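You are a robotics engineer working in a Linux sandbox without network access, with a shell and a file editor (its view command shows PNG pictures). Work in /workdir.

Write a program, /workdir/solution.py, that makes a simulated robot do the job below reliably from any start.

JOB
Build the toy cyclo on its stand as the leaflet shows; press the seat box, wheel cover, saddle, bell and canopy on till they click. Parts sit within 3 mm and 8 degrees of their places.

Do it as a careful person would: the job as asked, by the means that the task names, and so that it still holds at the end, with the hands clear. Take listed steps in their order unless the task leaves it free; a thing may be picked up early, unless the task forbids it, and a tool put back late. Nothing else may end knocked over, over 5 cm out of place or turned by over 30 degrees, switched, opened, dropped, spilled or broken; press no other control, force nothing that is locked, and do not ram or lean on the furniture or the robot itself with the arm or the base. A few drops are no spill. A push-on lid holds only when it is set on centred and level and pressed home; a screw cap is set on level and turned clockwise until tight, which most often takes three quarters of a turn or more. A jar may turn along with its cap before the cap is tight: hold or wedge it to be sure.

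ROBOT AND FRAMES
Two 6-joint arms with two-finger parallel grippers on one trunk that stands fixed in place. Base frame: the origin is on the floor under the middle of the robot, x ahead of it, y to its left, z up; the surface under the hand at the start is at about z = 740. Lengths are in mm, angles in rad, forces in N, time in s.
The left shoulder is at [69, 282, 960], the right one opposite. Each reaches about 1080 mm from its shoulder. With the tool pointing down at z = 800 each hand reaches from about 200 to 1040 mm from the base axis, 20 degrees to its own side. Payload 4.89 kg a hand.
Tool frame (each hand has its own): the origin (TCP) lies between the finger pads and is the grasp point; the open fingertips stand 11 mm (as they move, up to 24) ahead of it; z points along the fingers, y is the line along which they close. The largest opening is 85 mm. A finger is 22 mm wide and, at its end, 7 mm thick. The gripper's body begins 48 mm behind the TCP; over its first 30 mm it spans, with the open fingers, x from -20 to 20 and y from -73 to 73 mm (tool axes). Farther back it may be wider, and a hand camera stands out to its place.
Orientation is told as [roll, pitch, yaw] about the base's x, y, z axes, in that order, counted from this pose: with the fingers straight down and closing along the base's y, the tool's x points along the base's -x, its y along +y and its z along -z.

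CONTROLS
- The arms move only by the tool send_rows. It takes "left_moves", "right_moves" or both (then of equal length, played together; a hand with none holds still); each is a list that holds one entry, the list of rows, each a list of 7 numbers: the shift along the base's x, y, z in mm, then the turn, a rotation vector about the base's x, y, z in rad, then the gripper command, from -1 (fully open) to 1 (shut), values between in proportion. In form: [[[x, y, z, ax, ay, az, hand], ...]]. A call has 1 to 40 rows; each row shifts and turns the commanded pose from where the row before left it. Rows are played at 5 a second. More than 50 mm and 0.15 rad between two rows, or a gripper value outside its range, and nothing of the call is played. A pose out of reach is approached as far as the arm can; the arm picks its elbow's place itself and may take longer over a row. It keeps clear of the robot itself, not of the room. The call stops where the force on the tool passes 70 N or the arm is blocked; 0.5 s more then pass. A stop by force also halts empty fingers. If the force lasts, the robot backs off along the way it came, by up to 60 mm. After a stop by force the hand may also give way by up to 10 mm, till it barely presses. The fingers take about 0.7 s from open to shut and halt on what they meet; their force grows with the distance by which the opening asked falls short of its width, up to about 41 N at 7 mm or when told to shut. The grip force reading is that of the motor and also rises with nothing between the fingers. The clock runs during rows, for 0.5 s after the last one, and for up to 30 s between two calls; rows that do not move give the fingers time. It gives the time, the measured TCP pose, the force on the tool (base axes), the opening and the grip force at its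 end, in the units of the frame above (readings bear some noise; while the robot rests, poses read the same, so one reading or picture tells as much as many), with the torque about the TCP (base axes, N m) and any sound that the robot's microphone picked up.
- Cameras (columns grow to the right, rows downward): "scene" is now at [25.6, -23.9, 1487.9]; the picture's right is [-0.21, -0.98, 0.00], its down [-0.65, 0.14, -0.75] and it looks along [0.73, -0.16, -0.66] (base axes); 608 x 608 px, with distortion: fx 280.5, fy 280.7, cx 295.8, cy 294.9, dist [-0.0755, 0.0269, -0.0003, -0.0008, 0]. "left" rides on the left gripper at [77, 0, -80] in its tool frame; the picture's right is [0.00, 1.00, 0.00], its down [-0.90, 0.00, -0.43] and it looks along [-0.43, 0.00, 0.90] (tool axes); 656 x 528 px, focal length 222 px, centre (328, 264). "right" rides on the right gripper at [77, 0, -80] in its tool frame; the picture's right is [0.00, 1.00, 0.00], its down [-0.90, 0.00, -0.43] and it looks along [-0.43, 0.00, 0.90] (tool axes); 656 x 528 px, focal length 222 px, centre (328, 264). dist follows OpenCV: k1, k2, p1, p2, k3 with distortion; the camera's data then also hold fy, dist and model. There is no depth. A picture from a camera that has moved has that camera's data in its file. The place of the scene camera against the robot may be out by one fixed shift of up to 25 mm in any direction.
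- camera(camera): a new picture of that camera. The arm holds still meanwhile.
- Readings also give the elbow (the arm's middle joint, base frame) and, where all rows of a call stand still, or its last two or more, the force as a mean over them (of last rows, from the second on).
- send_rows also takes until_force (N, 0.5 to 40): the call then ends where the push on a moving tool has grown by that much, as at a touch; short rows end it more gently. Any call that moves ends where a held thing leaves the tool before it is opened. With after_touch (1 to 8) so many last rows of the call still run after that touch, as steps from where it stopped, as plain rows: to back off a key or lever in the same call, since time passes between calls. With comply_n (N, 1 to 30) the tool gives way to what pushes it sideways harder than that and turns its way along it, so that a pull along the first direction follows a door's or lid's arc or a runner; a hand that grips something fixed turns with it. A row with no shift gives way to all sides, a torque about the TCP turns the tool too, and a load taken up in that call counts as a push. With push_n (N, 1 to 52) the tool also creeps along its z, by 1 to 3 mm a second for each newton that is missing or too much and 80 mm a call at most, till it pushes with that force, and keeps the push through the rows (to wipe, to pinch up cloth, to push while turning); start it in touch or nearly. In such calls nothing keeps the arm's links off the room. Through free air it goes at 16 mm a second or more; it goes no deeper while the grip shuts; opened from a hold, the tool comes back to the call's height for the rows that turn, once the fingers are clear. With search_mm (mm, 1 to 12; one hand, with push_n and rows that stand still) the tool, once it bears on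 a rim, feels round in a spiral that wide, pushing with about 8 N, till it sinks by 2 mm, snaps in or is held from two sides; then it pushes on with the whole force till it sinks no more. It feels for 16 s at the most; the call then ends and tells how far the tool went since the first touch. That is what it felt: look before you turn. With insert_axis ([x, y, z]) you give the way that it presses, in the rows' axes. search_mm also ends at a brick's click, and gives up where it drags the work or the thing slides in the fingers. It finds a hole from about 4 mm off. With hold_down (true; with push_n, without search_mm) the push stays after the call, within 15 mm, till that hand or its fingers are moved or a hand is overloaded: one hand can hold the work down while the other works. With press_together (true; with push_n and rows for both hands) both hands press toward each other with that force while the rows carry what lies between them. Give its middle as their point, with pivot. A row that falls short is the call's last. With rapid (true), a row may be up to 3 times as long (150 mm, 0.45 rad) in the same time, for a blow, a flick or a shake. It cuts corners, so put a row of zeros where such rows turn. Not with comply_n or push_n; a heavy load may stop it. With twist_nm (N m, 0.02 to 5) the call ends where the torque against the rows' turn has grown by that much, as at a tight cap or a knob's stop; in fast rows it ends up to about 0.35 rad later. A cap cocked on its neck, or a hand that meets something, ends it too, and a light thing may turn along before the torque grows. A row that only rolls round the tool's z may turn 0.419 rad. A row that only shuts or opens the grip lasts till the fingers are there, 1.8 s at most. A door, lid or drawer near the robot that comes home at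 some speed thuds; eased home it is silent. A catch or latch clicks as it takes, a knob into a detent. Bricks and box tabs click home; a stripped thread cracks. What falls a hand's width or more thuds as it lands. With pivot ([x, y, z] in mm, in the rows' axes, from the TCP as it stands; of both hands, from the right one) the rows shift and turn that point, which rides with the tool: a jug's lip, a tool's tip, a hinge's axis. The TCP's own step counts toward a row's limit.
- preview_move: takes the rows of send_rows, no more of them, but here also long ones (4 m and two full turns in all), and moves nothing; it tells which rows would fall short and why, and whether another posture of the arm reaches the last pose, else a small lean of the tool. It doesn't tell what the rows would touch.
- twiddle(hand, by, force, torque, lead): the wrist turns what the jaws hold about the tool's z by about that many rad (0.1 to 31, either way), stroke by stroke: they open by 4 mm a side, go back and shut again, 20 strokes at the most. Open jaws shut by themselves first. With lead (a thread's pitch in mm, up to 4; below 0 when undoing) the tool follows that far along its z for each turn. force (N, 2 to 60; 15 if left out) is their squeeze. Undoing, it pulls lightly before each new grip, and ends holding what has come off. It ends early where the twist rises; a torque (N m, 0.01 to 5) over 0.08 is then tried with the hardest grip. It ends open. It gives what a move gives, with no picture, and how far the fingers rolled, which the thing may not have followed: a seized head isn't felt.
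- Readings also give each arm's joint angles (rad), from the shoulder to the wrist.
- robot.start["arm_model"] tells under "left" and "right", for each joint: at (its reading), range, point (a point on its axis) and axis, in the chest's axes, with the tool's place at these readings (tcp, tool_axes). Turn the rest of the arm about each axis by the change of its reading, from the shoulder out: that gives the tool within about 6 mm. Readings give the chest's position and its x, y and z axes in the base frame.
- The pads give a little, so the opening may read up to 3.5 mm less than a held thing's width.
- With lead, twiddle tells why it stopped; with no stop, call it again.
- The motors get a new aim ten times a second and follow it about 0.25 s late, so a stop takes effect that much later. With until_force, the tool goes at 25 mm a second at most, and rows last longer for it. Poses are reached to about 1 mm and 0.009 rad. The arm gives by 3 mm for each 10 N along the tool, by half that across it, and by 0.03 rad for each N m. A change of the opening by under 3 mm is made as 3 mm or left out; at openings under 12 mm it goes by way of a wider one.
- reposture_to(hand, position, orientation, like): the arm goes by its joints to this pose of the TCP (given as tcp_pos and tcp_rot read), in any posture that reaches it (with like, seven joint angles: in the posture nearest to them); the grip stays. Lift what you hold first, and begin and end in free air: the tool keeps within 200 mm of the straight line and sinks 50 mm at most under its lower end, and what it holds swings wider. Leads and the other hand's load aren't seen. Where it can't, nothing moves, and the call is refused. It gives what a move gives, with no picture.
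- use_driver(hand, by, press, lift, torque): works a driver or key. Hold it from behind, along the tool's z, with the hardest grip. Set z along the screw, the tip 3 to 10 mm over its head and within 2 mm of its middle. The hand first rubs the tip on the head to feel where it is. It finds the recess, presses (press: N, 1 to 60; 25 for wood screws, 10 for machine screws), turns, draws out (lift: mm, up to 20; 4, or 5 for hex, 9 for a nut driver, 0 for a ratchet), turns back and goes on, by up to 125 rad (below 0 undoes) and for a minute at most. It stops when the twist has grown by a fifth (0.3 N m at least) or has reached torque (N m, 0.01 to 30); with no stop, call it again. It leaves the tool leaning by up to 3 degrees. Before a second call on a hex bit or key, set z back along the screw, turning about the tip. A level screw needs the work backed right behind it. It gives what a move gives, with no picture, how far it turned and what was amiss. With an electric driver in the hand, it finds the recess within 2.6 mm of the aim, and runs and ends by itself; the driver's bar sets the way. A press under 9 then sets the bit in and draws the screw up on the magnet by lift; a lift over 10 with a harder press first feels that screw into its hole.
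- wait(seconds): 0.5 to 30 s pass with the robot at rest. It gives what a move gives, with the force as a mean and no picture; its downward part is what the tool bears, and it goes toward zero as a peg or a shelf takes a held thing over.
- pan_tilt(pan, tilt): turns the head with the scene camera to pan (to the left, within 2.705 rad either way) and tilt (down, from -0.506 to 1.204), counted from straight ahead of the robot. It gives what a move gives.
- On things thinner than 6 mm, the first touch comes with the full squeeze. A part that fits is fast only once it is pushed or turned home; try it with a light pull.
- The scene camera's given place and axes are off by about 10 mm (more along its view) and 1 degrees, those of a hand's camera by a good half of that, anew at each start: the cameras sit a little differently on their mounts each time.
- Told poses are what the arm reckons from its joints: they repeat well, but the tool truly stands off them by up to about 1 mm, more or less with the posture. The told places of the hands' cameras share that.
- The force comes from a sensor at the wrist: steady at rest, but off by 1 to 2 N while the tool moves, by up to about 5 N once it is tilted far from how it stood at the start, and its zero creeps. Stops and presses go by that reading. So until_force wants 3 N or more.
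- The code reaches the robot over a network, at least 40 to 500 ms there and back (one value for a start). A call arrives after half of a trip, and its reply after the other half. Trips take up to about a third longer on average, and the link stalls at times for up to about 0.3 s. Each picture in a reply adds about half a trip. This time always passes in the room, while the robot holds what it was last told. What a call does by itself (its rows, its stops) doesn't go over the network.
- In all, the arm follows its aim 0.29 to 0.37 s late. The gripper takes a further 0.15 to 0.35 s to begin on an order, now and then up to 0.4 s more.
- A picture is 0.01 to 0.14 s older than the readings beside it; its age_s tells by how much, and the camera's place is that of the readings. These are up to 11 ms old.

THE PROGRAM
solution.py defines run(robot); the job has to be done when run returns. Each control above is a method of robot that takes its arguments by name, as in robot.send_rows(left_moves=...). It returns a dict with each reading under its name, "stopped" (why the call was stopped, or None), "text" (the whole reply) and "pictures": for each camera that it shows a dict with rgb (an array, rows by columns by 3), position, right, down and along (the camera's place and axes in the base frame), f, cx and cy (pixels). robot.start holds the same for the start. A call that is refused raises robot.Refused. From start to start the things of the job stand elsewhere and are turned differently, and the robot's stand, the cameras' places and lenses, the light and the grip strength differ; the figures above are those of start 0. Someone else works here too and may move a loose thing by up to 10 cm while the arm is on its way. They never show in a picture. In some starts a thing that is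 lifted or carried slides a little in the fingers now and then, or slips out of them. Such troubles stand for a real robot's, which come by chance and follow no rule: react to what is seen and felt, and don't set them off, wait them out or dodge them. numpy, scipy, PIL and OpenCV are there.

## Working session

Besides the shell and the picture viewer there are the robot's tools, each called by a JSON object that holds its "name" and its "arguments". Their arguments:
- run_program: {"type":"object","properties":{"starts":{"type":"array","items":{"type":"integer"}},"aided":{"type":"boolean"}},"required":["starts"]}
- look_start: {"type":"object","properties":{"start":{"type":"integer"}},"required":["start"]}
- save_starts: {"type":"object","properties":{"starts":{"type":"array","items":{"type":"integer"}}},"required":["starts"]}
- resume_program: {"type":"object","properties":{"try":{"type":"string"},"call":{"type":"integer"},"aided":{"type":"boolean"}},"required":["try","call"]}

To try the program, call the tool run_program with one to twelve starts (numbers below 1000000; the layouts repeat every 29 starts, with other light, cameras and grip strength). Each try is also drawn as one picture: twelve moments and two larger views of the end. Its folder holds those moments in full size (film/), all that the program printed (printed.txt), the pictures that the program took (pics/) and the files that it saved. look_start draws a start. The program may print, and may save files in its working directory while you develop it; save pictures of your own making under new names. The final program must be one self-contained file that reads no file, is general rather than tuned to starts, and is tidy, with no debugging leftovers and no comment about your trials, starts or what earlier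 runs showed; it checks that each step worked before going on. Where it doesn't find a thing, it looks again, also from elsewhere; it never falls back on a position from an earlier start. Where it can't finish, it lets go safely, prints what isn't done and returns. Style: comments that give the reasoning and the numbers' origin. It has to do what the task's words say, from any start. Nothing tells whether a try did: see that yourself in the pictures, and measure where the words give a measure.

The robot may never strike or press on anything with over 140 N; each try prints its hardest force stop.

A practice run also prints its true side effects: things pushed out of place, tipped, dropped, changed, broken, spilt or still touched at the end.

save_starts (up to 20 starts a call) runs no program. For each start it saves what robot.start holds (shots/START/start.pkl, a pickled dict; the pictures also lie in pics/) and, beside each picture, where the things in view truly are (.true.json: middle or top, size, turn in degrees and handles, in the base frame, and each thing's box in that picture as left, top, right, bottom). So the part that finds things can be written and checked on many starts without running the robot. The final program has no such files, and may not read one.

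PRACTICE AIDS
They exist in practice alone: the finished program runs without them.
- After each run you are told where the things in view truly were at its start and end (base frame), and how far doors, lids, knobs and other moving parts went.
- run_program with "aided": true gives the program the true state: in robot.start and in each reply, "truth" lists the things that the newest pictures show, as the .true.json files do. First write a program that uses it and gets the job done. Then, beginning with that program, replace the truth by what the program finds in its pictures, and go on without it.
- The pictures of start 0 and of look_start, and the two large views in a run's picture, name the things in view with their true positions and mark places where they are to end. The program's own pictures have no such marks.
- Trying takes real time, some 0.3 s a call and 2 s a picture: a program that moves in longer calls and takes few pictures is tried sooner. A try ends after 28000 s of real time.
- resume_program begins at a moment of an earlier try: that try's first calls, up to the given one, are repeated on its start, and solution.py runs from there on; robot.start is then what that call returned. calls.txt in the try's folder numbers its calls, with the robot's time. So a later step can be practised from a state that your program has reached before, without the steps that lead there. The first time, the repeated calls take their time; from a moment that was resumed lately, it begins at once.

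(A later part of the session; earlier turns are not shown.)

```bash
cd /workdir && cat src/e_find.py src/f_arm.py
```

```text
# ----------------------------------------------------------------------------
# Finding things on the table
# ----------------------------------------------------------------------------

WORK_AREA = np.array([(230, -800), (1200, 540)])  # the part of the table that the hands reach
SIGHTS = unit(np.array([d for d in itertools.product((-2, -1, 0, 1, 2), repeat=3) if max(map(abs, d)) == 2], float))
ON_TABLE, ANY_WAY = np.eye(6)[[0, 1, 5]], 0.6 * np.eye(6)  # the ways in which a thing can move: shift, turn
RANDOM = np.random.default_rng(0)


def in_work_area(points):
    return ((points[..., :2] > WORK_AREA[0]) & (points[..., :2] < WORK_AREA[1])).all(-1)


class Canvas:
    """A view at half size: how well each pixel matches each paint, and what is known to be there."""

    def __init__(self, view, known):
        self.view, self.eye, self.drawn = view, view.camera[:3, 3], {}
        rows, self.columns = view.rgb.shape[0] // 2, view.rgb.shape[1] // 2
        pixels = 2.0 * np.mgrid[:self.columns, :rows].T.reshape(-1, 2)
        self.rays = view.rays(pixels)
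        self.hand_far, _, self.hand_paint, _ = cast(self.eye, self.rays, view.hand)
        ground = self.eye + self.rays * ((TABLE_Z - self.eye[2]) / np.minimum(self.rays[:, 2:], -1e-3))
        self.usable = in_work_area(ground) & np.isinf(self.hand_far)
        bare = self.usable & np.isinf(self._draw(known)[0])
        tints = view.tints[:2 * rows:2, :2 * self.columns:2].reshape(-1, 3)
        table = self._table_tint(tints, pixels / view.centre - 1, bare if bare.sum() > 500 else np.isinf(self.hand_far))
        self.match = self._matches(tints - table)

    @staticmethod
    def _table_tint(tints, at, bare):
        """The table is the main bright thing in view; a quadratic follows its lighting."""
        u, v = at.T
        terms = np.c_[np.ones(len(u)), u, v, u * u, u * v, v * v]
        t, b = tints[bare][::5], terms[bare][::5]
        level, bend = np.median(t[t[:, 0] >= np.median(t[:, 0])], 0), np.zeros((6, 3))
        for width in (2, 1.5, 1, 1):
            weight = np.exp(-0.5 * norm((t - level - b @ bend) / np.multiply(width, (0.08, 0.02, 0.03))) ** 2)[:, None]
            stiffness = np.diag([1e-6, 1, 1, 1, 1, 1]) * 0.002 * len(t)
            bend = np.linalg.solve(b.T @ (b * weight) + stiffness, b.T @ (weight * (t - level)))
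        return level + terms @ bend

    @staticmethod
    def _matches(tints):
        """Per paint and pixel, 1 where no paint fits better, falling to 0."""
        likelihood = []
        for mean, (gloss,) in zip(TINTS, GLOSS):
            a, b = unit(mean[1:] - TINTS[PAINT["grey"], 1:] + 1e-3)
            scale = np.array([(1 / 0.27, 0, 0), np.array((0, a, b)) / gloss, np.array((0, -b, a)) / (0.012 + 0.3 * gloss)])
            miss = (tints - mean).astype(np.float32) @ scale.T.astype(np.float32)
            likelihood.append((1 + dot(miss, miss) / 5) ** -4 / np.float32(gloss))
        return (likelihood / np.maximum(np.max(likelihood, 0), 0.02)) ** 0.7

    def _draw(self, poses):
        """Per pixel, the distance and the paint of the nearest of these bodies."""
        nearest, paint = self.hand_far, self.hand_paint
        for name, T in poses.items():
            if name not in self.drawn or self.drawn[name][0] is not T:
                far, _, painted, _ = cast(self.eye, self.rays, [(SHAPES[name], T)])
                self.drawn[name] = T, far.astype(np.float32), painted.astype(np.uint8)
            _, far, painted = self.drawn[name]
            nearest, paint = np.minimum(nearest, far), np.where(far < nearest, painted, paint)
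        return nearest, paint

    def explain(self, poses):
        """Takes these bodies as known; gain is then what each paint would explain better."""
        self.far, paint = self._draw(poses)
        # A pixel that matches neither paint counts a little against the new one.
        self.gain = self.match - np.maximum(self.match[paint, np.arange(len(paint))], 0.3 * (1 - self.match))


@functools.cache
def skin_in_sight(shape):
    """Some skin points, their paints, and the area that each shows toward each of SIGHTS."""
    k = np.linspace(0, len(shape.skin) - 1, min(len(shape.skin), 320)).astype(int)
    points, areas = shape.skin[k], []
    for way in SIGHTS:
        eye = shape.middle + 3000 * way
        far = cast(eye, unit(points - eye), [(shape, np.eye(4))])[0]
        areas.append(np.maximum(shape.skin_normal[k] @ way, 0) * (far > norm(points - eye) - 0.5))
    areas = np.array(areas) * shape.skin_area.sum() / len(k)
    keep = (areas.max(0) > 0) & ~np.isin(shape.skin_paint[k], [PAINT[p] for p in ("cream", "spokes", "steel")])  # these tell nothing
    return points[keep], shape.skin_paint[k][keep], areas[:, keep]


@functools.cache
def resting_poses(name):
    """The ways in which a thing can lie on the table, at the origin; the upright one first."""
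    shape = SHAPES[name]
    hull, weight_at = ConvexHull(shape.corners), shape.weight_at
    height = -(hull.equations[:, :3] @ weight_at + hull.equations[:, 3])
    downs = [-Z]
    for k in np.argsort(height):
        down = hull.equations[k, :3]
        foot = weight_at + height[k] * down
        stable = (hull.equations[:, :3] @ foot + hull.equations[:, 3]).max() < 0.01
        if name in ROUND:
            new = all(abs((apply(same, downs) - down) @ ROUND[name]).min() > 0.2 for same in SAME_AFTER[name])
        else:
            new = all(max(apply(same, downs) @ down) < 0.9 for same in SAME_AFTER[name])
        if stable and new:
            downs.append(down)
    turns = [pose(axes=swing_onto(down, -Z)) for down in downs]
    return [shifted(T, -np.r_[apply(T, shape.middle)[:2], apply(T, shape.corners)[:, 2].min() - TABLE_Z]) for T in turns]


def middles(shape, poses):
    return poses[:, :3, :3] @ shape.middle + poses[:, :3, 3]


def nudged(shape, poses, shifts, turns):
    """Many poses, each turned about the shape's middle and shifted."""
    moved = poses.copy()
    moved[:, :3, :3] = Rotation.from_rotvec(turns).as_matrix() @ poses[:, :3, :3]
    moved[:, :3, 3] += middles(shape, poses) + shifts - middles(shape, moved)
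    return moved


def painted_area(canvases, shape, poses):
    """Per pose: the area (mm2, summed over the views) that it explains, and that which it shows."""
    points, paints, areas = skin_in_sight(shape)
    explained, shown = np.zeros(len(poses)), np.zeros(len(poses))
    for canvas in canvases:
        T = inv(canvas.view.camera) @ poses
        local = points @ T[:, :3, :3].transpose(0, 2, 1) + T[:, None, :3, 3]
        way = -np.einsum("hi,hij->hj", middles(shape, T), T[:, :3, :3])
        at = canvas.view.pixels(local)
        inside = canvas.view.inside(at)
        column, row = np.moveaxis(np.where(inside[..., None], at / 2 + 0.5, 0).astype(int), -1, 0)
        k = row * canvas.columns + column
        area = areas[(way @ SIGHTS.T).argmax(1)] * (inside & (dot(local, local) < canvas.far[k] ** 2))
        explained += dot(area, canvas.gain[paints, k])
        shown += area.sum(1)
    return explained, shown


def first_guesses(canvases, shape, rests, count, tumbled):
    """Random poses that each put a skin point on the ray of a pixel with that point's paint."""
    points, paints, _ = skin_in_sight(shape)
    guesses = [np.zeros((0, 4, 4))]
    for canvas, paint in itertools.product(canvases, np.unique(paints)):
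        pixels, own = np.flatnonzero(canvas.usable & (canvas.gain[paint] > 0.6)), points[paints == paint]
        n = min(int(count / len(canvases) * len(own) / len(points)) + 1, 30 * len(pixels))
        if n:
            T = nudged(shape, RANDOM.choice(rests, n), 0, RANDOM.uniform(0, 2 * np.pi, (n, 1)) * Z)
            if tumbled:  # leaning on something, or lying on it
                T = nudged(shape, T, RANDOM.exponential(30, (n, 1)) * Z, RANDOM.normal(0, 0.25, (n, 3)))
            rays = canvas.rays[RANDOM.choice(pixels, n)]
            point = np.einsum("hij,hj->hi", T[:, :3, :3], RANDOM.choice(own, n)) + T[:, :3, 3]
            T[:, :3, 3] += canvas.eye + rays * (point[:, 2:] - canvas.eye[2]) / rays[:, 2:] - point
            guesses.append(T)
    guesses = np.vstack(guesses)
    return guesses[in_work_area(middles(shape, guesses))]


def distinct(name, poses, scores, apart, count):
    """The indices of the best poses that differ from each other in place or by 25 degrees."""
    chosen, order, at = [], np.argsort(-scores), middles(SHAPES[name], poses)
    while len(order) and len(chosen) < count:
        best = order[0]
        chosen.append(best)
        order = order[(norm(at[order] - at[best]) > apart) | (likeness(name, poses[order], poses[best]).max(0) < 0.9)]
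    return chosen


def climb(canvases, shape, poses, steps, ways):
    """Improves each pose by random steps of falling size (mm)."""
    for step in np.repeat(steps, len(ways) - 3 or 1):
        change = step * RANDOM.normal(size=(10 * len(poses), len(ways))) @ ways
        change[::10] = 0
        tries = nudged(shape, np.repeat(poses, 10, axis=0), change[:, :3], change[:, 3:] * 1.5 / shape.radius)
        scores = painted_area(canvases, shape, tries)[0].reshape(-1, 10)
        poses = tries[10 * np.arange(len(poses)) + scores.argmax(1)]
    return poses, scores.max(1)


def search(canvases, name, rests, tumbled):
    """The few poses at which a thing explains most of the pictures."""
    shape, rests, ways = SHAPES[name], np.array(rests), ANY_WAY if tumbled else ON_TABLE
    poses = first_guesses(canvases, shape, rests, 1600 * min(len(rests), 3), tumbled)
    if not len(poses):
        return []
    reach = min(0.25 * shape.radius + 3, 30)
    poses = poses[distinct(name, poses, painted_area(canvases, shape, poses)[0], reach, 24)]
    poses, scores = climb(canvases, shape, poses, np.geomspace(reach, 3, 6), ways)
    # Most parts look much the same turned round, so the best place gets all turns and sides.
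    best = poses[scores.argmax()]
    if tumbled:
        turns = nudged(shape, np.tile(best, (24, 1, 1)), 0, Rotation.create_group("O").as_rotvec() @ best[:3, :3].T)
    else:
        rest = rests[(rests[:, 2, :3] @ best[2, :3]).argmax()]
        yaws = rotvec(best[:3, :3] @ rest[:3, :3].T)[2] + np.tile(np.arange(4) * np.pi / 2, len(rests))
        turns = nudged(shape, np.repeat(rests, 4, axis=0), apply(best, shape.middle) * (1, 1, 0), np.outer(yaws, Z))
    poses = np.vstack([poses[distinct(name, poses, scores, reach, 6)], turns])
    poses, scores = climb(canvases, shape, poses, np.geomspace(0.7 * reach, 0.7, 10), ways)
    return [poses[k] for k in distinct(name, poses, scores, reach, 6 if tumbled else 4) if scores[k] > 0.7 * scores.max()]


def search_between_pads(canvas, name, T, tool, down):
    """The few poses at which a part that may have slid from T in the fingers explains most of a picture."""
    shape, (x, y, z) = SHAPES[name], tool[:3, :3].T
    sunk = np.array([shifted(T, by * down) for by in np.arange(2, 26, 0.5)])  # farther, it would have left the pads
    turns = RANDOM.normal(0, 0.12, (600, 1)) * y
    shifts = RANDOM.uniform((-12, -6), (12, 26), (600, 2)) @ (np.cross(y, down), down)
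    poses = nudged(shape, np.tile(T, (600, 1, 1)), shifts + np.cross(turns, apply(T, shape.middle) - tool[:3, 3]), turns)
    poses = poses[distinct(name, poses, painted_area([canvas], shape, poses)[0], 5, 8)]
    ways = np.array([np.r_[x, 0, 0, 0], np.r_[z, 0, 0, 0], np.r_[0, 0, 0, 0.5 * y]])
    poses, scores = climb([canvas], shape, poses, np.geomspace(2.5, 0.5, 6), ways)
    return [*sunk[distinct(name, sunk, painted_area([canvas], shape, sunk)[0], 3, 2)], *poses[distinct(name, poses, scores, 4, 2)]]


def stands(name, T):
    """Whether a thing stands upright on the table."""
    return T[2, 2] > 0.9995 and abs(T[2, 3] - resting_poses(name)[0][2, 3]) < 1.2


def loose_freedom(name, T, shift):
    """The freedom of a loose thing; unless it stands on the table, its height and tilt are unsure too."""
    tilt, lift = (0.002, 0.2) if stands(name, T) else (0.15, 2.0)
    turn = min(2 * shift / SHAPES[name].radius, 0.3)
    return Freedom([name], (shift, shift, lift), (tilt, tilt, turn), pose(apply(T, SHAPES[name].middle)))


def misfit(name, T, known):
    """By how many mm a thing would sink into the table or into other things, or float above them."""
    shape = SHAPES[name]
    gaps = [clearance(shape.solids, T, apply(U, SHAPES[other].points)) for other, U in known.items()]
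    return abs(min([apply(T, shape.corners)[:, 2].min() - TABLE_Z] + gaps))


class Sighting(NamedTuple):
    pose: np.ndarray
    area: float  # that it explains, mm2
    paint_share: float  # of the area that it shows
    support: Support

    @property
    def plausible(self):
        """A thing shows 0.4 to 0.95 of its paint and 0.35 to 0.95 of its borders; by chance both stay under 0.3."""
        return self.support.borders > 15 and min(self.paint_share, self.support.share) > 0.22 and (
            self.support.share > 0.42 or self.paint_share + self.support.share > 0.9)


def sighting(canvases, name, known, T, freedom, reaches=(5, 4, 3, 2)):
    """Fits a thing from pose T on, and weighs the result."""
    for canvas in canvases:
        canvas.explain(known)
    poses, support = fit([canvas.view for canvas in canvases], {**known, name: T}, [freedom], reaches)
    explained, shown = np.ravel(painted_area(canvases, SHAPES[name], poses[name][None]))
    return Sighting(poses[name], explained, explained / max(shown, 1), support[name])


def find(canvases, name, known, rests, tumbled=False, expected=()):
    """The best sighting of a thing, or None. Of about equal ones the expected, or else an upright one, wins."""
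    for canvas in canvases:
        canvas.explain(known)
    guesses = [*expected, *search(canvases, name, rests, False), *(search(canvases, name, rests, True) if tumbled else ())]
    found = [sighting(canvases, name, known, T, loose_freedom(name, T, 5)) for T in guesses]
    if not found:
        return None
    most_area, most_evidence = max(max(s.area for s in found), 1), max(max(s.support.evidence for s in found), 10)
    merits = [2 * s.area / most_area + s.support.evidence / most_evidence
              + (0.2 if k < len(expected) else 0.1 * stands(name, s.pose))
              - (0.1 * np.clip(misfit(name, s.pose, known) - 2, 0, 8) if tumbled else 0) for k, s in enumerate(found)]
    return found[np.argmax(merits)]


# ----------------------------------------------------------------------------
# Arms
# ----------------------------------------------------------------------------

CAMERA_IN_TOOL = np.array([77.0, 0.0, -80.0])
FULL_OPENING = 85.0
LINK_RADIUS = 62.0


def fingertip(opening):
    """How far the tips stand ahead of the TCP: 11 to 24 mm, swung on links of 57 mm."""
    return 11 + 0.935 * (np.sqrt(57.15 ** 2 - (opening / 2 - 4.9) ** 2) - 43.05)


@functools.cache
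def hand_solids(opening, with_body=True):
    """The gripper in the tool's axes; its own camera sees only the fingers and the palm."""
    half, tip, share = opening / 2, fingertip(opening), opening / FULL_OPENING
    knuckle_y, knuckle_z = 55 + 8 * share, -67 - 21 * share
    links = np.array([(half + 0.5, tip - 38), (half + 13, tip - 37), (half + 30, tip - 44), (half + 33, tip - 50),
                      (knuckle_y + 7, knuckle_z), (knuckle_y, knuckle_z - 8), (30, -97), (6, -80)])
    links = links[ConvexHull(links).vertices]
    solids = [prism([(21, -48), (40, -80), (38, -100), (-38, -100), (-40, -80), (-21, -48)], 0, -22, 22, "hand")]
    for side in (1, -1):
        solids += [box(-11, 11, side * half, side * (half + 7), tip - 38, tip, "hand"),
                   box(-8, 8, side * (half + 7), side * (half + 12.5), tip - 40, tip - 6, "hand"),
                   prism(links * (side, 1), 0, -19.5, 19.5, "hand")]
    if with_body:  # wrist, camera and the connector opposite it
        solids += [rod(2, 0, 0, 41, -210, -92, "hand", sides=10), box(38, 101, -16, 16, -126, -78, "hand"),
                   box(-63, -30, -18, 18, -122, -80, "hand")]
    return solids


def line(A, B, step=40.0):
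    """Poses on the straight way from A to B, one for each row; a row may turn by 0.15 rad."""
    distance, angle = gap(A, B)
    count = int(max(distance / step, angle / 0.13)) + 1
    return [between(A, B, k / count) for k in range(1, count + 1)]


@functools.cache
def hand_in_view(opening):
    """What the hand hides from its camera, with a millimetre to spare."""
    solids = []
    for s in hand_solids(opening, False):
        grown = s.corners + np.sign(s.corners - s.middle) * (1.0, 0.5, 1.0)
        solids.append(Solid(*np.split(grown, 2), "hand"))
    return Shape(solids, step=10)


class Trouble(Exception):
    """A step didn't work."""


class Arm:
    """One arm: its readings, its kinematics and plain moves."""

    def __init__(self, robot, side, sounds):
        self.robot, self.side, self.sounds = robot, side, sounds
        model = robot.start["arm_model"][side]
        point, axis = np.array(model["point"]), np.array(model["axis"])
        flat = np.eye(3) - np.outer(axis[1], axis[1])
        wrist = point[5] + axis[5] * ((point[6] - point[5]) @ axis[5])
        self.base = point[0] + robot.start["chest position"]
        self.outside = np.sign(self.base[1])
        self.sense = np.sign(axis[0][2])  # the left arm mirrors the right
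        self.upper, self.fore = norm((point[3] - point[1]) @ flat), norm((point[4] - point[3]) @ flat)
        self.link, self.offset = norm((wrist - point[4]) @ flat), (wrist - point[0]) @ axis[1]
        self.tool_length = norm(model["tcp"] - wrist)
        # Stay clear of the joints' stops, and of a stretched elbow or wrist, where the arm is unsteady.
        self.limits = np.delete(model["range"], 2, 0) + (0.08, -0.08)
        self.limits[2, 0], self.limits[4] = 0.35, (0.5, np.pi - 0.5)
        self.mount = np.eye(4)
        self.grip = -1.0
        self.read(robot.start)

    def listen(self, reply):
        self.sounds += re.findall("snap|pop|thud", str(reply.get("heard")).replace("click", "snap"))
        return reply

    def read(self, reply):
        turn = Rotation.from_euler("xyz", reply[f"{self.side}_tcp_rot"]).as_matrix()
        self.tool = pose(reply[f"{self.side}_tcp_pos"], turn @ TOOL_DOWN)
        self.opening = reply[f"{self.side}_grip_width"]
        return self.listen(reply)

    def joints(self, T, slack=0.0):
        """The joint angles (elbow up) for a pose of the tool; None if out of reach."""
        ahead = T[:3, 2]
        wrist = T[:3, 3] - self.tool_length * ahead - self.base
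        span = np.hypot(wrist[0], wrist[1])
        if span < abs(self.offset) + 60:
            return None
        pan = np.arctan2(wrist[1], wrist[0]) - np.arcsin(self.offset / span)
        outward, sideways = rot(pan * Z).T[:2]
        link = unit(np.cross(ahead, sideways))
        r, z = (wrist - self.link * link) @ np.c_[outward, Z]
        cosine = (r * r + z * z - self.upper ** 2 - self.fore ** 2) / (2 * self.upper * self.fore)
        if abs(cosine) >= 1:
            return None
        elbow = np.arccos(cosine)
        shoulder = np.arctan2(r, z) - np.arctan2(self.fore * np.sin(elbow), self.upper + self.fore * cosine)
        roll = np.arctan2(link @ T[:3, 1], -link @ T[:3, 0])
        q = np.array([self.sense * pan, shoulder, elbow, shoulder + elbow + np.arctan2(link[2], link @ outward),
                      np.arccos(np.clip(self.sense * ahead @ sideways, -1, 1)), self.sense * roll])
        return q if (q > self.limits[:, 0] - slack).all() and (q < self.limits[:, 1] + slack).all() else None

    def posture(self, q):
        """The tool's pose at joint angles q, and the corners of the arm's line from shoulder to wrist."""
        pan = rot(self.sense * q[0] * Z)
        bent = pan @ rot((q[1] + q[2] - q[3]) * Y)
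        aside = self.offset * pan[:, 1]
        links = [aside, self.upper * pan @ rot(q[1] * Y) @ Z, -aside, self.fore * pan @ rot((q[1] + q[2]) * Y) @ Z,
                 aside, self.link * bent[:, 0]]
        corners = self.base + np.cumsum(links, axis=0)
        axes = bent @ rot(self.sense * (np.pi / 2 - q[4]) * X) @ TOOL_DOWN @ rot(self.sense * q[5] * Z)
        return pose(corners[-1] + self.tool_length * axes[:, 2], axes), corners

    def spine(self, T):
        """Points along the arm as far as the hand's root; the links lie within LINK_RADIUS of them."""
        q = self.joints(T, slack=0.4)
        if q is None:
            return None
        corners = np.vstack([self.posture(q)[1], apply(T, -170 * Z)])
        return np.vstack([np.linspace(a, b, int(norm(b - a) / 45) + 2) for a, b in itertools.pairwise(corners)])

    def swing(self, A, B):
        """Poses from A to B with all joints turning evenly, which keeps them within their ranges."""
        a, b = self.joints(A, slack=0.4), self.joints(B, slack=0.4)
        coarse = [self.posture(q)[0] for q in np.linspace(a, b, 9)]
        count = int(8 * max(max(np.divide(gap(*pair), (42, 0.13))) for pair in itertools.pairwise(coarse))) + 1
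        return [self.posture(q)[0] for q in np.linspace(a, b, count + 1)[1:]]

    def send(self, rows, **options):
        """Plays rows; tells whether they ended at the touch that was asked for."""
        rows = [[*map(float, row), self.grip] for row in rows]
        try:
            stopped = self.read(self.robot.send_rows(**{f"{self.side}_moves": [rows]}, **options))["stopped"]
        except self.robot.Refused as refusal:
            raise Trouble(str(refusal)) from refusal
        if stopped and ("until_force" not in options or "left the tool" in stopped):
            raise Trouble(stopped)
        return bool(stopped)

    def follow(self, poses, **options):
        rows = [np.r_[B[:3, 3] - A[:3, 3], rotvec(B[:3, :3] @ A[:3, :3].T)]
                for A, B in itertools.pairwise([self.tool] + poses)]
        return any(self.send(rows[first:first + 40], **options) for first in range(0, len(rows), 40))

    def move(self, T, step=40.0, **options):
        return self.follow(line(self.tool, T, step), **options)

    def set_opening(self, opening):
        self.grip = float(np.clip(1 - 2 * opening / FULL_OPENING, -1, 1))
        self.send(np.zeros((2, 6)))

    def look(self):
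        view = View(self.listen(self.robot.camera(camera=self.side))["pictures"][self.side], self.side)
        view.mount, view.hand = self.mount, [(hand_in_view(round(self.opening)), self.tool)]
        return view
```

```bash
cd /workdir && cat src/g_plan.py
```

```text
# ----------------------------------------------------------------------------
# Planning grasps and ways
# ----------------------------------------------------------------------------

def across_disc(y, diameter, bites):
    """Pinches on a disc's rim, for when it has fallen on its side."""
    return [((0, y, 0), rot(k * 30 * DEG * Y) @ X, diameter, bites, 2) for k in range(6)]


# Per part, the pairs of faces that the pads can take: a point between them, the closing axis,
# the width, how far the fingertips may reach past that point (best first), and a cost.
PINCHES = {
    "frame": [((55, 0, 8), Y, 21.8, (4, 0), 0), ((20, 0, 8), Y, 53.8, (4, 0), 1), ((105, 0, 8), Y, 21.8, (4,), 4)],
    "single wheel": [((0, 0, 0), Y, 9.3, (-16, -23, -28), 0)] + across_disc(0, 79.8, (4, 1)),
    "pedal crank": [((0, 0, 0), Y, 36, (-3, -5.5, -7.5), 0)] + across_disc(15, 27.8, (3,)) + across_disc(-15, 27.8, (3,)),
    "front wheel pair": [pinch for y in (50, -50)
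                         for pinch in [((0, y, 0), Y, 9.3, (-16, -23, -28), 0)] + across_disc(y, 79.8, (4,))],
    "seat box": [((0, 0, 14), Y, 53.6, (4, -2, -7), 0), ((0, 0, 14), X, 67.6, (4, -2, -7), 0.2)],
    "wheel cover": [((0, 0, 22), Y, 46.8, (8, 0, -8), 0), ((0, 0, 21.2), Z, 42.5, (4, -4), 3)]
                   + [((x, 0, 13), Y, 46.8, (8,), 2) for x in (28, -28)],
    "footrest": [((0, 0, 8), Y, 53.6, (4, 0), 0), ((-14, 0, 26), Y, 53.6, (11, 5), 1.5), ((0, 0, 8), X, 31.8, (4,), 2)]
                + [((-17.4, y, 29), unit(np.array((0.93, 0, 0.37))), 5.8, (6, 2), 3) for y in (0, 17, -17)],
    "saddle": [((-2.2, 0, 62), X, 43.2, (9, 4, 1), 0), ((0, 0, 7), X, 37.8, (4, 1), 0.3),
               ((0, 0, 7), Y, 19.8, (4, 1), 0.3), ((0, 0, 33), X, 10, (5,), 2), ((0, 0, 33), Y, 10, (5,), 2)],
    "seat pad": [((0, 0, 8.5), axis, 49.6, (4.5, 0, -5), 0) for axis in (Y, X)],
    "handlebar": [((0, 0, 74), X, 19.8, (12, 4), 0)] + [((0, 0, z), axis, 19.8, (8, 4, 0), cost)
                                                      for axis in (X, Y) for z, cost in ((45, 1), (20, 2))],
    "bell": [((0, 0, 7), rot(k * 30 * DEG * Z) @ Y, 17.9, (4.5, 2, 0), 0) for k in range(6)],
    "backrest": [((0, 0, 65), Y, 53.8, (12, 4, 0, -4), 0), ((0, 0, 73), X, 13.8, (6,), 0.5),
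                 ((0, 0, 40), Y, 53.8, (4, 0, -4), 1), ((-2.5, 0, 44), X, 18.7, (4, -10), 2)],
    "canopy": [((30, 0, 9.5), Y, 53.8, (6, 2, -4), 0), ((0, 0, 9.5), Y, 53.8, (6, 2, -4), 2),
               ((-28, 0, 9.5), Y, 53.8, (6, 2, -4), 4), ((34, 0, 9.5), Z, 19, (4, -10), 3)],
}
STEEPEST_TILT = 62 * DEG  # beyond this the wrist meets the table
STEEPEST_LEAN = 35 * DEG  # of the closing axis out of the level
FINAL_TILT_WEIGHT = 3  # seen aslant, a held part's lean is unsure by degrees, and then it binds on its pegs
TALLEST = 90.0  # of the loose parts
LOOK_BACK = 70.0  # from this far a part lies in the middle of the hand's picture
SLIDE = 24.0  # a part that slides farther than this in the fingers leaves them
PLAY = (10, 7, 5, 3.5, 2.5)  # by how much each open finger may stand off the part, best first


class Grasp(NamedTuple):
    tool: np.ndarray  # in the part's axes
    width: float
    cost: float


class Stop(NamedTuple):
    """An arm with a grasp at one pose of the part."""
    part: np.ndarray
    opening: float
    out: np.ndarray  # the way that the open hand comes and goes
    cost: float


class Hop(NamedTuple):
    """One carry of a part: to its place (final), or to the table for another grasp."""
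    arm: Arm
    grasp: Grasp
    start: Stop
    end: Stop
    final: bool
    cost: float


@functools.cache
def grasps(name):
    """Each pinch from all round; set off sideways, a tilted pad gets deeper with its corner."""
    found = []
    for point, axis, width, bites, cost in PINCHES[name]:
        for angle, (rank, bite), aside in itertools.product(np.arange(48) * 7.5 * DEG, enumerate(bites), (0, 6, -6)):
            ahead = rot(angle * axis) @ (-Z if abs(axis[2]) < 0.01 else Y)
            for y in (axis, -axis):
                axes = np.c_[np.cross(y, ahead), y, ahead]
                tool = pose(point + axes @ (aside, 0, bite - fingertip(width)), axes)
                found.append(Grasp(tool, width, cost + 0.4 * rank + 0.1 * abs(aside)))
    return found


def way_out(tool):
    """The most upward direction in which open fingers slide off what lies between them."""
    return unit(Z - tool[2, 1] * tool[:3, 1])


def tilt_cost(tools, widths):
    """A tool that points straight down is best; endless if it tilts too far or a fingertip meets the table."""
    x, y, z, height = np.moveaxis(tools[..., 2, :], -1, 0)
    lowest = height + fingertip(widths) * z - 11 * np.abs(x) - (widths / 2 + 7) * np.abs(y)
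    tilt = np.arccos(np.clip(-z, -1, 1))
    usable = (tilt < STEEPEST_TILT) & (np.abs(y) < np.sin(STEEPEST_LEAN)) & (lowest > TABLE_Z + 1.8)
    return np.where(usable, (tilt / (35 * DEG)) ** 2 + tilt / (60 * DEG), np.inf)


def leaning(name, rest):
    """Poses on an edge from which a part falls onto the side that it lies on at rest."""
    shape, poses = SHAPES[name], []
    axes = {tuple(sign * rest[:3, :3] @ axis) for _, axis, *_ in PINCHES[name] for sign in (1, -1)}
    for axis in [np.array(axis) for axis in sorted(axes) if abs(axis[2]) < 0.1]:
        tilted = [turned(rest, k * DEG * axis, apply(rest, shape.middle)) for k in range(90)]
        tilted = [shifted(T, (TABLE_Z - apply(T, shape.corners)[:, 2].min()) * Z) for T in tilted]
        balanced = np.argmax(np.diff([apply(T, shape.weight_at)[2] for T in tilted[10:]]) < 0) + 10
        poses += [tilted[int(share * balanced)] for share in (0.6, 0.94)]
    return poses


class Room:
    """What the arms have to keep clear of: the table, the things on it, and the wall behind."""

    def __init__(self, poses):
        self.points = np.asfortranarray(np.vstack([apply(T, SHAPES[name].points) for name, T in poses.items()]))
        self.tree, self.stops = cKDTree(self.points), {}
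        self.wall = apply(poses["leaflet"], SHAPES["leaflet"].corners)[:, 0].max() + 30  # it stands before the wall

    def clearance(self, solids, T):
        """From the things and the wall, and from the table."""
        corners = apply(T, np.vstack([s.corners for s in solids]))
        near = within(self.points, corners.min(0) - 30, corners.max(0) + 30)
        return min(clearance(solids, T, near), self.wall - corners[:, 0].max()), corners[:, 2].min() - TABLE_Z

    def has_room_for(self, arm, T):
        spine = arm.spine(T)
        return (spine is not None and self.tree.query(spine, distance_upper_bound=100)[0].min() > LINK_RADIUS + 8
                and spine[:, 2].min() > TABLE_Z + LINK_RADIUS + 8 and spine[:, 0].max() < self.wall - LINK_RADIUS)

    def rise(self, name, part):
        """How far above this pose a part is clear of everything, even if it slides in the fingers."""
        clear = (up for up in range(16, 110, 3) if min(self.clearance(SHAPES[name].solids, shifted(part, up * Z))) > 11)
        return next(clear, 110) + SLIDE - 11

    def stop(self, arm, name, grasp, part):
        """How and at what cost an arm can take or leave a part there; None if it can't."""
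        tool = part @ grasp.tool
        across = max(-arm.outside * tool[1, 3], 0)  # into the other arm's half, where that one waits
        if across > 330 or arm.joints(tool) is None:
            return None
        shut, own = hand_solids(round(grasp.width)), apply(part, SHAPES[name].points)
        things, table = self.clearance(shut, tool)
        if min(things, table) < 1.2 or clearance(shut, tool, own) < -0.6 or not self.has_room_for(arm, tool):
            return None
        # From above if that will do; else, as under the handlebar's bar, along the fingers.
        for out in [way_out(tool)] + [-tool[:3, 2]] * int(tool[2, 2] > -0.95):
            options = []
            for play in PLAY if arm.joints(shifted(tool, LOOK_BACK * out)) is not None else ():
                opening = min(grasp.width + 2 * play, FULL_OPENING)
                hand, free = hand_solids(round(opening)), min(things + 2, play + 1)
                for up in (0, 12, 25, 45, 70, 110):
                    T = shifted(tool, up * out)
                    free = min(free, self.clearance(hand, T)[0], clearance(hand, T, own, play) + 1)
                    if free < 1.2:
                        break
                else:
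                    options.append((free, opening))
                    if free >= min(things + 2, play):
                        break
            if options:
                free, opening = max(options)
                return Stop(part, opening, out, 5 / free + across / 400)
        return None

    def best_hop(self, arms, name, start, ends, final, handicap, worst=np.inf):
        """The cheapest carry from start to one of the ends, trying the least tilted grasps first."""
        if not ends:
            return None
        options = grasps(name)
        tools, widths, costs = map(np.array, zip(*options))
        costs = (tilt_cost(start @ tools, widths) + costs + handicap
                 + (FINAL_TILT_WEIGHT if final else 1) * np.array([tilt_cost(end @ tools, widths) for end in ends]))
        best = None
        for e, g in zip(*np.unravel_index(costs.argsort(None), costs.shape)):
            if costs[e, g] + 0.9 >= worst:  # each stop adds at least 0.45 for its clearance
                break
            for arm in arms:
                stops = []
                for part in (start, ends[e]):
                    # A part's turned likenesses share their stops.
                    key = arm.side, options[g].width, (np.round(np.r_[part @ tools[g], part[2:]], 3) + 0).tobytes()
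                    if key not in self.stops and all(stops):
                        self.stops[key] = self.stop(arm, name, options[g], part)
                    stops.append(self.stops.get(key) and self.stops[key]._replace(part=part))
                if all(stops) and (cost := costs[e, g] + stops[0].cost + stops[1].cost) < worst:
                    best, worst = Hop(arm, options[g], *stops, final, cost), cost
        return best

    def way(self, arm, goal, other, load=None):
        """Poses up, across and down to a goal, as low as is safe; None if there is no way.

        load is a held shape with its pose in the tool's axes.
        """
        hand, start = hand_solids(round(arm.opening)), arm.tool
        beside = cKDTree(np.vstack([other.spine(other.tool), apply(other.tool, [CAMERA_IN_TOOL, -60 * Z, 0 * Z])]))

        def clear(T, margin):
            free = self.clearance(hand, T) + (self.clearance(load[0].solids, T @ load[1]) if load else ())
            if min(free) < margin or not self.has_room_for(arm, T):
                return False
            outer = np.vstack([arm.spine(T), apply(T, [CAMERA_IN_TOOL, -60 * Z, 0 * Z])])
            return beside.query(outer)[0].min() > 2 * LINK_RADIUS + 10

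        def raised(T, height):
            """Above T, drawn in toward the shoulder if the arm is too short for that."""
            inward = unit((arm.base - T[:3, 3]) * (1, 1, 0))
            above = [shifted(T, (height - T[2, 3]) * Z + pull * inward) for pull in range(0, 161, 20)]
            return next((U for U in above if arm.joints(U, slack=0.03) is not None), None)

        # The empty hand passes above all that someone may have moved; a load stays low, lest it fall far.
        lowest = max(start[2, 3], goal[2, 3], 0 if load else TABLE_Z + TALLEST + 40)
        margin = SLIDE + 6 if load else 22
        wedged = not clear(start, 0.5)  # then straight up is the way out in any case
        for height in np.arange(lowest, TABLE_Z + 420, 20):
            a, b = raised(start, height), raised(goal, height)
            if a is None or b is None:
                continue
            across, up, down = arm.swing(a, b), line(start, a, 30), line(b, goal, 30)
            if all(clear(T, margin) for T in [a] + across) and all(clear(T, 0.5) for T in ([] if wedged else up) + down):
                return up + across + down
        return None
```

```bash
cd /workdir && sed -n 1,380p src/h_job.py
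```

```text
# ----------------------------------------------------------------------------
# The job
# ----------------------------------------------------------------------------

SURVEY_Z = TABLE_Z + 320  # the fingertips pass 40 mm above the leaflet
# x, y and forward pitch of the survey's pictures; each sees about 480 mm along x and 1000 along y.
SURVEY = {"left": [(520, 100, 0), (760, 100, 0.2), (760, 380, 0.2), (520, 380, 0)],
          "right": [(520, -170, 0), (760, -170, 0.2), (760, -480, 0.2), (520, -480, 0)]}
SURVEY_OFFSETS = ((0, 0), (-60, -50), (40, 50))  # what one survey misses, the next sees from elsewhere
# Plainly coloured things first: what is known can't be mistaken for the next thing.
SEARCH_ORDER = ("leaflet", "loaded rack", "frame", "wheel cover", "seat pad", "canopy", "handlebar",
                "backrest", "seat box", "saddle", "footrest", "bell")
MOUNT_SHIFT, MOUNT_TURN = (4, 4, 8), 0.012  # how far a hand camera may sit from its told place
REGRASP_COST = 1.5  # as bad as a tilt of 35 degrees
ENTRY = PEG_HEIGHT + 3  # a part this far above its place is just clear of the pegs
LANDING = 9.2  # this far above its place rests a part that has missed its pegs or its grooves
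CLICK_TRAVEL = 0.8  # a push fit rests about this far above its place till it clicks
PUSHES = (8, 12, 16, 22, 30, 40, 52)  # N; push fits take 5 to 45
HOLD_POINT = (-22, 0, 27.8)  # on the seat box, in front of its square peg
FORK_WIDTH = 39.8  # of the frame's rear
BACKREST_TOE = np.array([22.1, 0, 44])  # the foot's front edge, over which the canopy's weight tips it
ATTEMPTS = 16  # steps for one part; one that has fallen on its back takes four


class Load:
    """The part in a hand."""

    def __init__(self, name, hop, T):
        self.name, self.hop, self.arm = name, hop, hop.arm
        # The pads centre the part and turn it square to them; it keeps only its place in their plane.
        off = inv(self.arm.tool) @ T @ hop.grasp.tool
        self.settled = pose(off[:3, 3] * (1, 0, 1), rot(rotvec(off) * Y)) @ inv(hop.grasp.tool)
        self.grip = self.settled  # its pose in the tool's axes: as last measured, and as it lay before that
        self.has_slid = False
        self.recognised = True

    @property
    def pose(self):
        return self.arm.tool @ self.grip

    def move(self, T, **options):
        return self.arm.move(T @ inv(self.grip), **options)

    def correct_height(self, by):
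        """One picture tells little of a slide along its line of sight; a height that was felt tells the rest."""
        sight = apply(self.grip, SHAPES[self.name].middle) - CAMERA_IN_TOOL
        self.grip = self.settled = shifted(self.grip, sight * by / min(self.arm.tool[2, :3] @ sight, -0.5 * norm(sight)))


class Job:
    def __init__(self, robot):
        self.sounds = []  # heard during the present step
        self.arms = [Arm(robot, side, self.sounds) for side in ("left", "right")]
        self.poses = {}  # of all that is known
        self.table = None  # the sides of an area that surely is table
        self.load = None
        self.placed = []  # the parts that sit in their places
        self.clicked = []
        self.presses = dict.fromkeys(CLICKING, 0)
        self.sagging = None  # the canopy's pose while it hangs forward
        self.lost = {}  # parts that have strayed: where each was last, and whether it has fallen
        self.reachable = {}  # the poses at which loose parts were last checked for being hemmed in
        self.handicap = dict.fromkeys(PLACES, 0.0)  # extra costs of the grasps that have failed

    def other(self, arm):
        return self.arms[arm is self.arms[0]]

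    def nearest_arm(self, T):
        return min(self.arms, key=lambda arm: gap(arm.tool, T)[0])

    def without(self, name):
        return {other: T for other, T in self.poses.items() if other != name}

    def room(self, without=None):
        return Room(self.without(without))

    def place(self, name):
        return self.poses["stand"] @ pose(CYCLO_ON_STAND + PLACES[name], AXLE_AT_REST if name in IN_RACK else np.eye(3))

    def in_rack(self, name):
        return name in IN_RACK and offset(name, self.poses[name], self.poses["rack"] @ IN_RACK[name])[0] < 8

    def freedom(self, name, shift):
        """How a thing may differ from its pose; one in the rack can slide and turn on its axle."""
        T = self.poses[name]
        if name in self.placed:
            return Freedom([name], 1.5, 0.03, pose(apply(T, SHAPES[name].middle)))
        if self.in_rack(name):
            return Freedom([name], (0.7, 2, 0.7), (0.01, 0.05, 0.02), T)
        return loose_freedom(name, T, shift)

    # ---- Moving ------------------------------------------------------------

    def travel(self, arm, goal):
        load = self.load if self.load and self.load.arm is arm else None
        way = self.room(load and load.name).way(arm, goal, self.other(arm), load and (SHAPES[load.name], load.grip))
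        if way is None:
            raise Trouble(f"no free way for the {arm.side} arm")
        if load:  # at half speed, so that a part that slips out doesn't fly or roll far
            way = [T for A, B in itertools.pairwise([arm.tool] + way) for T in (between(A, B, 0.5), B)]
        arm.follow(way)

    def park(self, arm):
        home = pose((400, arm.outside * 490, SURVEY_Z), TOOL_DOWN)
        if gap(arm.tool, home)[0] > 20:
            self.travel(arm, home)

    def look_at(self, arm, point, distance, yaw):
        """A picture of a point, from straight above if the arm reaches there, else from nearer the shoulder."""
        outward = unit((point - arm.base) * (1, 1, 0))
        room = self.room()
        for pitch, more in itertools.product((0, 0.25, 0.5, 0.75), (0, 60)):
            axes = rot(pitch * np.cross(outward, Z)) @ rot(yaw * Z) @ TOOL_DOWN
            T = pose(point + axes @ (40, 0, -distance - more), axes)  # aslant, so that the sides show too
            if arm.joints(T) is not None and room.way(arm, T, self.other(arm)):
                self.travel(arm, T)
                return [arm.look()]
        return []

    def look_round(self, point, distance, yaws):
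        """Pictures of a point from several sides, by the nearer hand."""
        arm = min(self.arms, key=lambda a: norm(a.base - point))
        self.park(self.other(arm))
        arm.set_opening(FULL_OPENING)
        return [view for yaw in yaws for view in self.look_at(arm, point, distance, yaw)]

    # ---- Looking -----------------------------------------------------------

    def survey(self, by):
        """Pictures of the whole table, taken above all that can stand on it."""
        views = []
        for arm in self.arms[::-1]:
            arm.move(pose((460, arm.outside * 490, SURVEY_Z), TOOL_DOWN))
        for arm in self.arms:
            for x, y, pitch in SURVEY[arm.side]:
                arm.move(pose((x + by[0], y + by[1], SURVEY_Z), rot(-pitch * Y) @ TOOL_DOWN))
                views.append(arm.look())
        return views

    def canvases(self, views):
        return [Canvas(view, self.poses) for view in views]

    def calibrate(self, views, names, reaches):
        """Fits the cameras' mounts together with the named things."""
        for view in views:
            view.mount = next(arm.mount for arm in self.arms if arm.side == view.side)
        mounts = [Freedom([view for view in views if view.side == arm.side], MOUNT_SHIFT, MOUNT_TURN) for arm in self.arms]
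        self.poses.update(fit(views, {name: self.poses[name] for name in names},
                              mounts + [self.freedom(name, 8) for name in names], reaches)[0])
        for arm, mount in zip(self.arms, mounts):
            arm.mount = arm.mount @ mount.motion

    def recognise(self, canvases, name, fallen=False):
        """Searches pictures for a thing, first in the ways in which it is likely to lie; tells whether it was found."""
        rests, expected = resting_poses(name), []
        if name not in PLACES:
            trials = [(rests[:1], False)] * 2  # the search is a random one
        elif fallen:  # it may even have fallen into place
            trials = [(rests, True)]
            expected = [self.place(name)] + ([self.poses["rack"] @ IN_RACK[name]] if name in IN_RACK else [])
        else:  # only the saddle is laid out on its side
            trials = [(rests[:1], False), (rests, False)][name == "saddle":]
        for sides, tumbled in trials:
            seen = find(canvases, name, self.without(name), sides, tumbled, expected)
            if seen and seen.plausible:
                if name == "loaded rack":
                    self.poses.update({"rack": seen.pose} | {part: seen.pose @ T for part, T in IN_RACK.items()})
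                else:
                    self.poses[name] = seen.pose
                return True
        return False

    def take_stock(self):
        """Finds everything, and measures how the hand cameras truly sit."""
        missing = list(SEARCH_ORDER)
        for by in SURVEY_OFFSETS:
            views = self.survey(by)
            if "stand" not in self.poses:
                # The stand is large enough to be found before the cameras are calibrated.
                seen = find(self.canvases(views), "stand", {}, resting_poses("stand")[:1])
                if not seen:
                    continue
                self.poses["stand"] = seen.pose
                self.calibrate(views, ["stand"], (14, 9, 5, 3))
            canvases = self.canvases(views)
            if not self.recognise(canvases, "stand"):
                del self.poses["stand"]
                continue
            missing = [name for name in missing if not self.recognise(canvases, name)]
            if not missing:
                break
        if not {"stand", "leaflet", "rack"} <= set(self.poses):
            raise Trouble("the stand, the rack or the leaflet isn't to be seen")
        self.table = ConvexHull(self.room().points[:, :2]).equations
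        # Only pictures with the hand turned tell a shifted camera from a shifted table.
        middle = apply(self.poses["stand"], SHAPES["stand"].middle)
        for arm in self.arms[::-1]:
            self.park(self.other(arm))
            for yaw in (1.5, -1.5):
                views += self.look_at(arm, middle, 130, yaw)
        self.calibrate(views, [name for name in self.poses if name != "leaflet"], (10, 6, 3, 2))

    def lose(self, name, fallen):
        self.lost[name] = apply(self.poses.pop(name), SHAPES[name].middle), fallen
        if name in self.placed:
            self.placed.remove(name)

    def take_roll(self, canvases, names, fallen):
        """Counts as lost those of the named parts that show neither their borders nor their paints; gives them."""
        views = [canvas.view for canvas in canvases]
        support = fit(views, self.poses, [self.freedom(name, 2.5) for name in names], (6, 4, 2))[1] if names else {}
        doubted = [name for name in names if support[name].share < 0.33 and support[name].borders > 30]
        gone = [name for name in doubted
                if sighting(canvases, name, self.without(name), self.poses[name], self.freedom(name, 2.5)).paint_share < 0.25]
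        for name in gone:
            self.lose(name, fallen)
        return gone

    def near(self, point, reach):
        return [name for name in PLACES if name in self.poses and norm(self.poses[name][:3, 3] - point) < reach]

    def seek(self, name):
        """Looks for a part that isn't where it was: round that place, then all over the table."""
        last, fallen = self.lost.get(name, (None, False))
        if last is not None:
            spot = np.r_[last[:2], TABLE_Z + 20]
            canvases = self.canvases(self.look_round(spot, 190, (1.4, 0, -1.4)))
            if canvases and self.recognise(canvases, name, fallen):
                del self.lost[name]
                if fallen:  # it may have knocked others over
                    self.take_roll(canvases, [other for other in self.near(spot, 200) if other != name], True)
                return
        for by in SURVEY_OFFSETS:
            for arm in self.arms:
                self.park(arm)
                arm.set_opening(FULL_OPENING)
            if self.recognise(self.canvases(self.survey(by)), name, fallen or by != (0, 0)):
                self.lost.pop(name, None)
                return
        raise Trouble(f"the {name} isn't to be seen")

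    def review(self, view, name):
        """Checks in a close picture that a part and its neighbours lie as planned; someone may have moved one."""
        canvases, planned, known = self.canvases([view]), self.poses[name], self.without(name)
        if self.in_rack(name):
            seen = sighting(canvases, name, known, planned, self.freedom(name, 2.5))
        elif stands(name, planned):
            seen = find(canvases, name, known, resting_poses(name)[:1], False, [planned])
        else:
            seen = find(canvases, name, known, resting_poses(name), True, [planned])
        distance, angle = offset(name, seen.pose, planned)
        if seen.paint_share + seen.support.share > 0.6:
            self.poses[name] = most_alike(name, seen.pose, planned)
        if self.poses[name] is planned or distance > 15 or angle > 0.6:  # one picture may not tell its ends apart
            self.lose(name, not stands(name, planned))
            raise Trouble(f"the {name} isn't where it was")
        neighbours = [other for other in self.near(view.camera[:3, 3], 330) if other != name and other not in self.placed]
        if gone := self.take_roll(canvases, neighbours, False):
            raise Trouble(f"not where it was: {', '.join(gone)}")
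        if distance > 3 or angle > 0.1:
            raise Trouble(f"the {name} lies otherwise than planned")

    def sight(self, view, name, T, freedom, reaches):
        """Fits a part together with the cyclo so far. Gives its pose, how its base seems shifted, and its support.

        That shift holds the arm's own error of up to 1 mm, which so drops out, and the parts' play on their pegs.
        """
        base, built = SITS_ON[name], [other for other in self.placed if other != name]
        here = pose(self.place(name)[:3, 3])
        freedoms = [freedom, Freedom(["stand"] + built, 1.0, 0.002, here),
                    Freedom(built, (0.5, 0.5, 0), (0, 0, 0.004), here)]
        if base in ("handlebar", "backrest"):
            freedoms.append(Freedom([base], (0.5, 0.5, 0), (0, 0, 0.02), here))
        poses, support = fit([view], {**self.poses, name: T}, freedoms, reaches)
        return poses[name], poses[base] @ inv(self.poses[base]), support[name]

    def measure_grip(self):
        """Measures how the part lies in the fingers, where it may have slid; gives its base's seeming shift."""
        load, view = self.load, self.load.arm.look()
        tool, down = load.arm.tool, -way_out(load.arm.tool)
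        settled = tool @ load.settled

        def supposing(T, spread):
            sliding = Freedom([load.name], (spread, 0.5, spread), (0.01, 0.005 + 0.007 * spread, 0.01), tool)
            return self.sight(view, load.name, T, sliding, (8, 5, 3, 2) if spread > 1 else (5, 3, 2))

        def merit(fitted):
            """Parts slide down; seldom do they go aside by more than 2 mm or turn by more than 2 degrees."""
            slide = fitted[0] @ inv(settled)
            aside = (apply(slide, tool[:3, 3]) - tool[:3, 3]) @ np.cross(tool[:3, 1], down)
            odd = np.log1p(np.square((aside / 2, norm(rotvec(slide)) / (2 * DEG)))).sum()
            return fitted[2].evidence - 0.08 * odd * fitted[2].borders

        T, shift, support = still = supposing(settled, 0.7)
        if support.share < 0.8:
            canvas = Canvas(view, self.without(load.name))
            canvas.explain(self.without(load.name))
            guesses = [settled, *search_between_pads(canvas, load.name, settled, tool, down)]
            slid = max((supposing(guess, 3) for guess in guesses), key=merit)
            T, shift, support = slid if merit(slid) > merit(still) + 3 + 0.05 * support.borders else still
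        load.grip, load.recognised = inv(tool) @ T, support.share > 0.3 or support.borders < 15
        if T is not still[0]:
            load.has_slid |= offset(load.name, load.grip, load.settled)[0] > 2
            load.settled = load.grip
        return shift

    def check_seat(self, view, name):
        """Makes sure that a part that was let go sits in its place."""
        place = self.poses[name]
        toe = apply(self.poses["stand"], CYCLO_ON_STAND + BACKREST_TOE)
        guesses = [turned(place, -sag * DEG * place[:3, 1], toe) for sag in ((0, 3, 6) if name == "canopy" else (0,))]
        resting = [Freedom([name], 2, 0.04, pose(apply(T, SHAPES[name].middle))) for T in guesses]
        T, shift, support = max((self.sight(view, name, *guess, (6, 4, 2)) for guess in zip(guesses, resting)),
                                key=lambda fitted: fitted[2].evidence)
        distance, angle = offset(name, T, shift @ place)
        if name == "canopy" and support.share > 0.5 and distance < 14:
            forward = (apply(shift @ place, SHAPES[name].middle) - apply(T, SHAPES[name].middle)) @ place[:3, 0]
            self.sagging = T if forward > 2.5 else None
        elif distance > 4 or angle > 7 * DEG or "thud" in self.sounds:
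            self.lose(name, True)
        else:
            self.take_roll(self.canvases([view]), [name], True)
        if name not in self.placed:
            raise Trouble(f"the {name} doesn't sit in its place")

    # ---- Planning ----------------------------------------------------------

    def free_spots(self, name, room):
        """Three places for setting a part down: roomy, near, and apart from each other."""
        grid = np.mgrid[380:800:25, -400:400:25].reshape(2, -1).T
        grid = grid[(grid @ self.table[:, :2].T + self.table[:, 2]).max(1) < -SHAPES[name].radius / 2]
        free = np.minimum(cKDTree(room.points[:, :2]).query(grid)[0] - SHAPES[name].radius, 70)
        score = free - 0.05 * norm(grid - self.poses[name][:2, 3]) - 0.05 * norm(grid - (550, 0))
        spots = []
        for k in np.argsort(-score):
            if free[k] > 12 and len(spots) < 3 and all(norm(grid[k] - spot) > 150 for spot in spots):
                spots.append(grid[k])
        return spots

    def hemmed_in(self):
        """A loose part that will be much harder to reach once the parts before it are on the cyclo, or None."""
        later = dict(self.poses)
        for name in PLACES:
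            T = later.pop(name, None)
            if T is not None and name not in self.placed and name not in IN_RACK and self.reachable.get(name) is not T:
                self.reachable[name] = T
                then = Room(later).best_hop(self.arms, name, T, [T], False, 0)
                if not then or then.cost > 4:
                    if self.room(without=name).best_hop(self.arms, name, T, [T], False, 0, then.cost - 3 if then else np.inf):
                        return name
            later[name] = self.place(name)
        return None

    def plan(self, name, aside):
        """The next carry of a part: straight to its place if a good grasp serves both ends, unless it is to go aside."""
        room, start = self.room(without=name), self.poses[name]
        goals = [self.place(name) @ same for same in SAME_AFTER[name]]
        spots, rests = self.free_spots(name, room), resting_poses(name)

        def best_hop(start, ends, worst=np.inf):
            return room.best_hop(self.arms, name, start, ends, ends is goals, self.handicap[name], worst)

        def on_spots(poses):
            return [pose((*spot, 0), rot(k * np.pi / 4 * Z)) @ T for spot in spots for k in range(8) for T in poses]

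        def by_way_of_standing(start, worst=np.inf):
            """A carry that stands the part upright, from where it can be put on; wheels go into their rack."""
            if name in IN_RACK:
                ends = [self.poses["rack"] @ IN_RACK[name] @ same @ pose(axes=rot(k * np.pi / 6 * Y))
                        for same in SAME_AFTER[name] for k in range(12)]
            else:
                ends = on_spots(rests[:1])
            while ends and (hop := best_hop(start, ends, worst - 1.2)):
                if best_hop(hop.end.part, goals, worst - hop.cost):
                    return hop
                ends = [end for end in ends if end is not hop.end.part]
            return None
```

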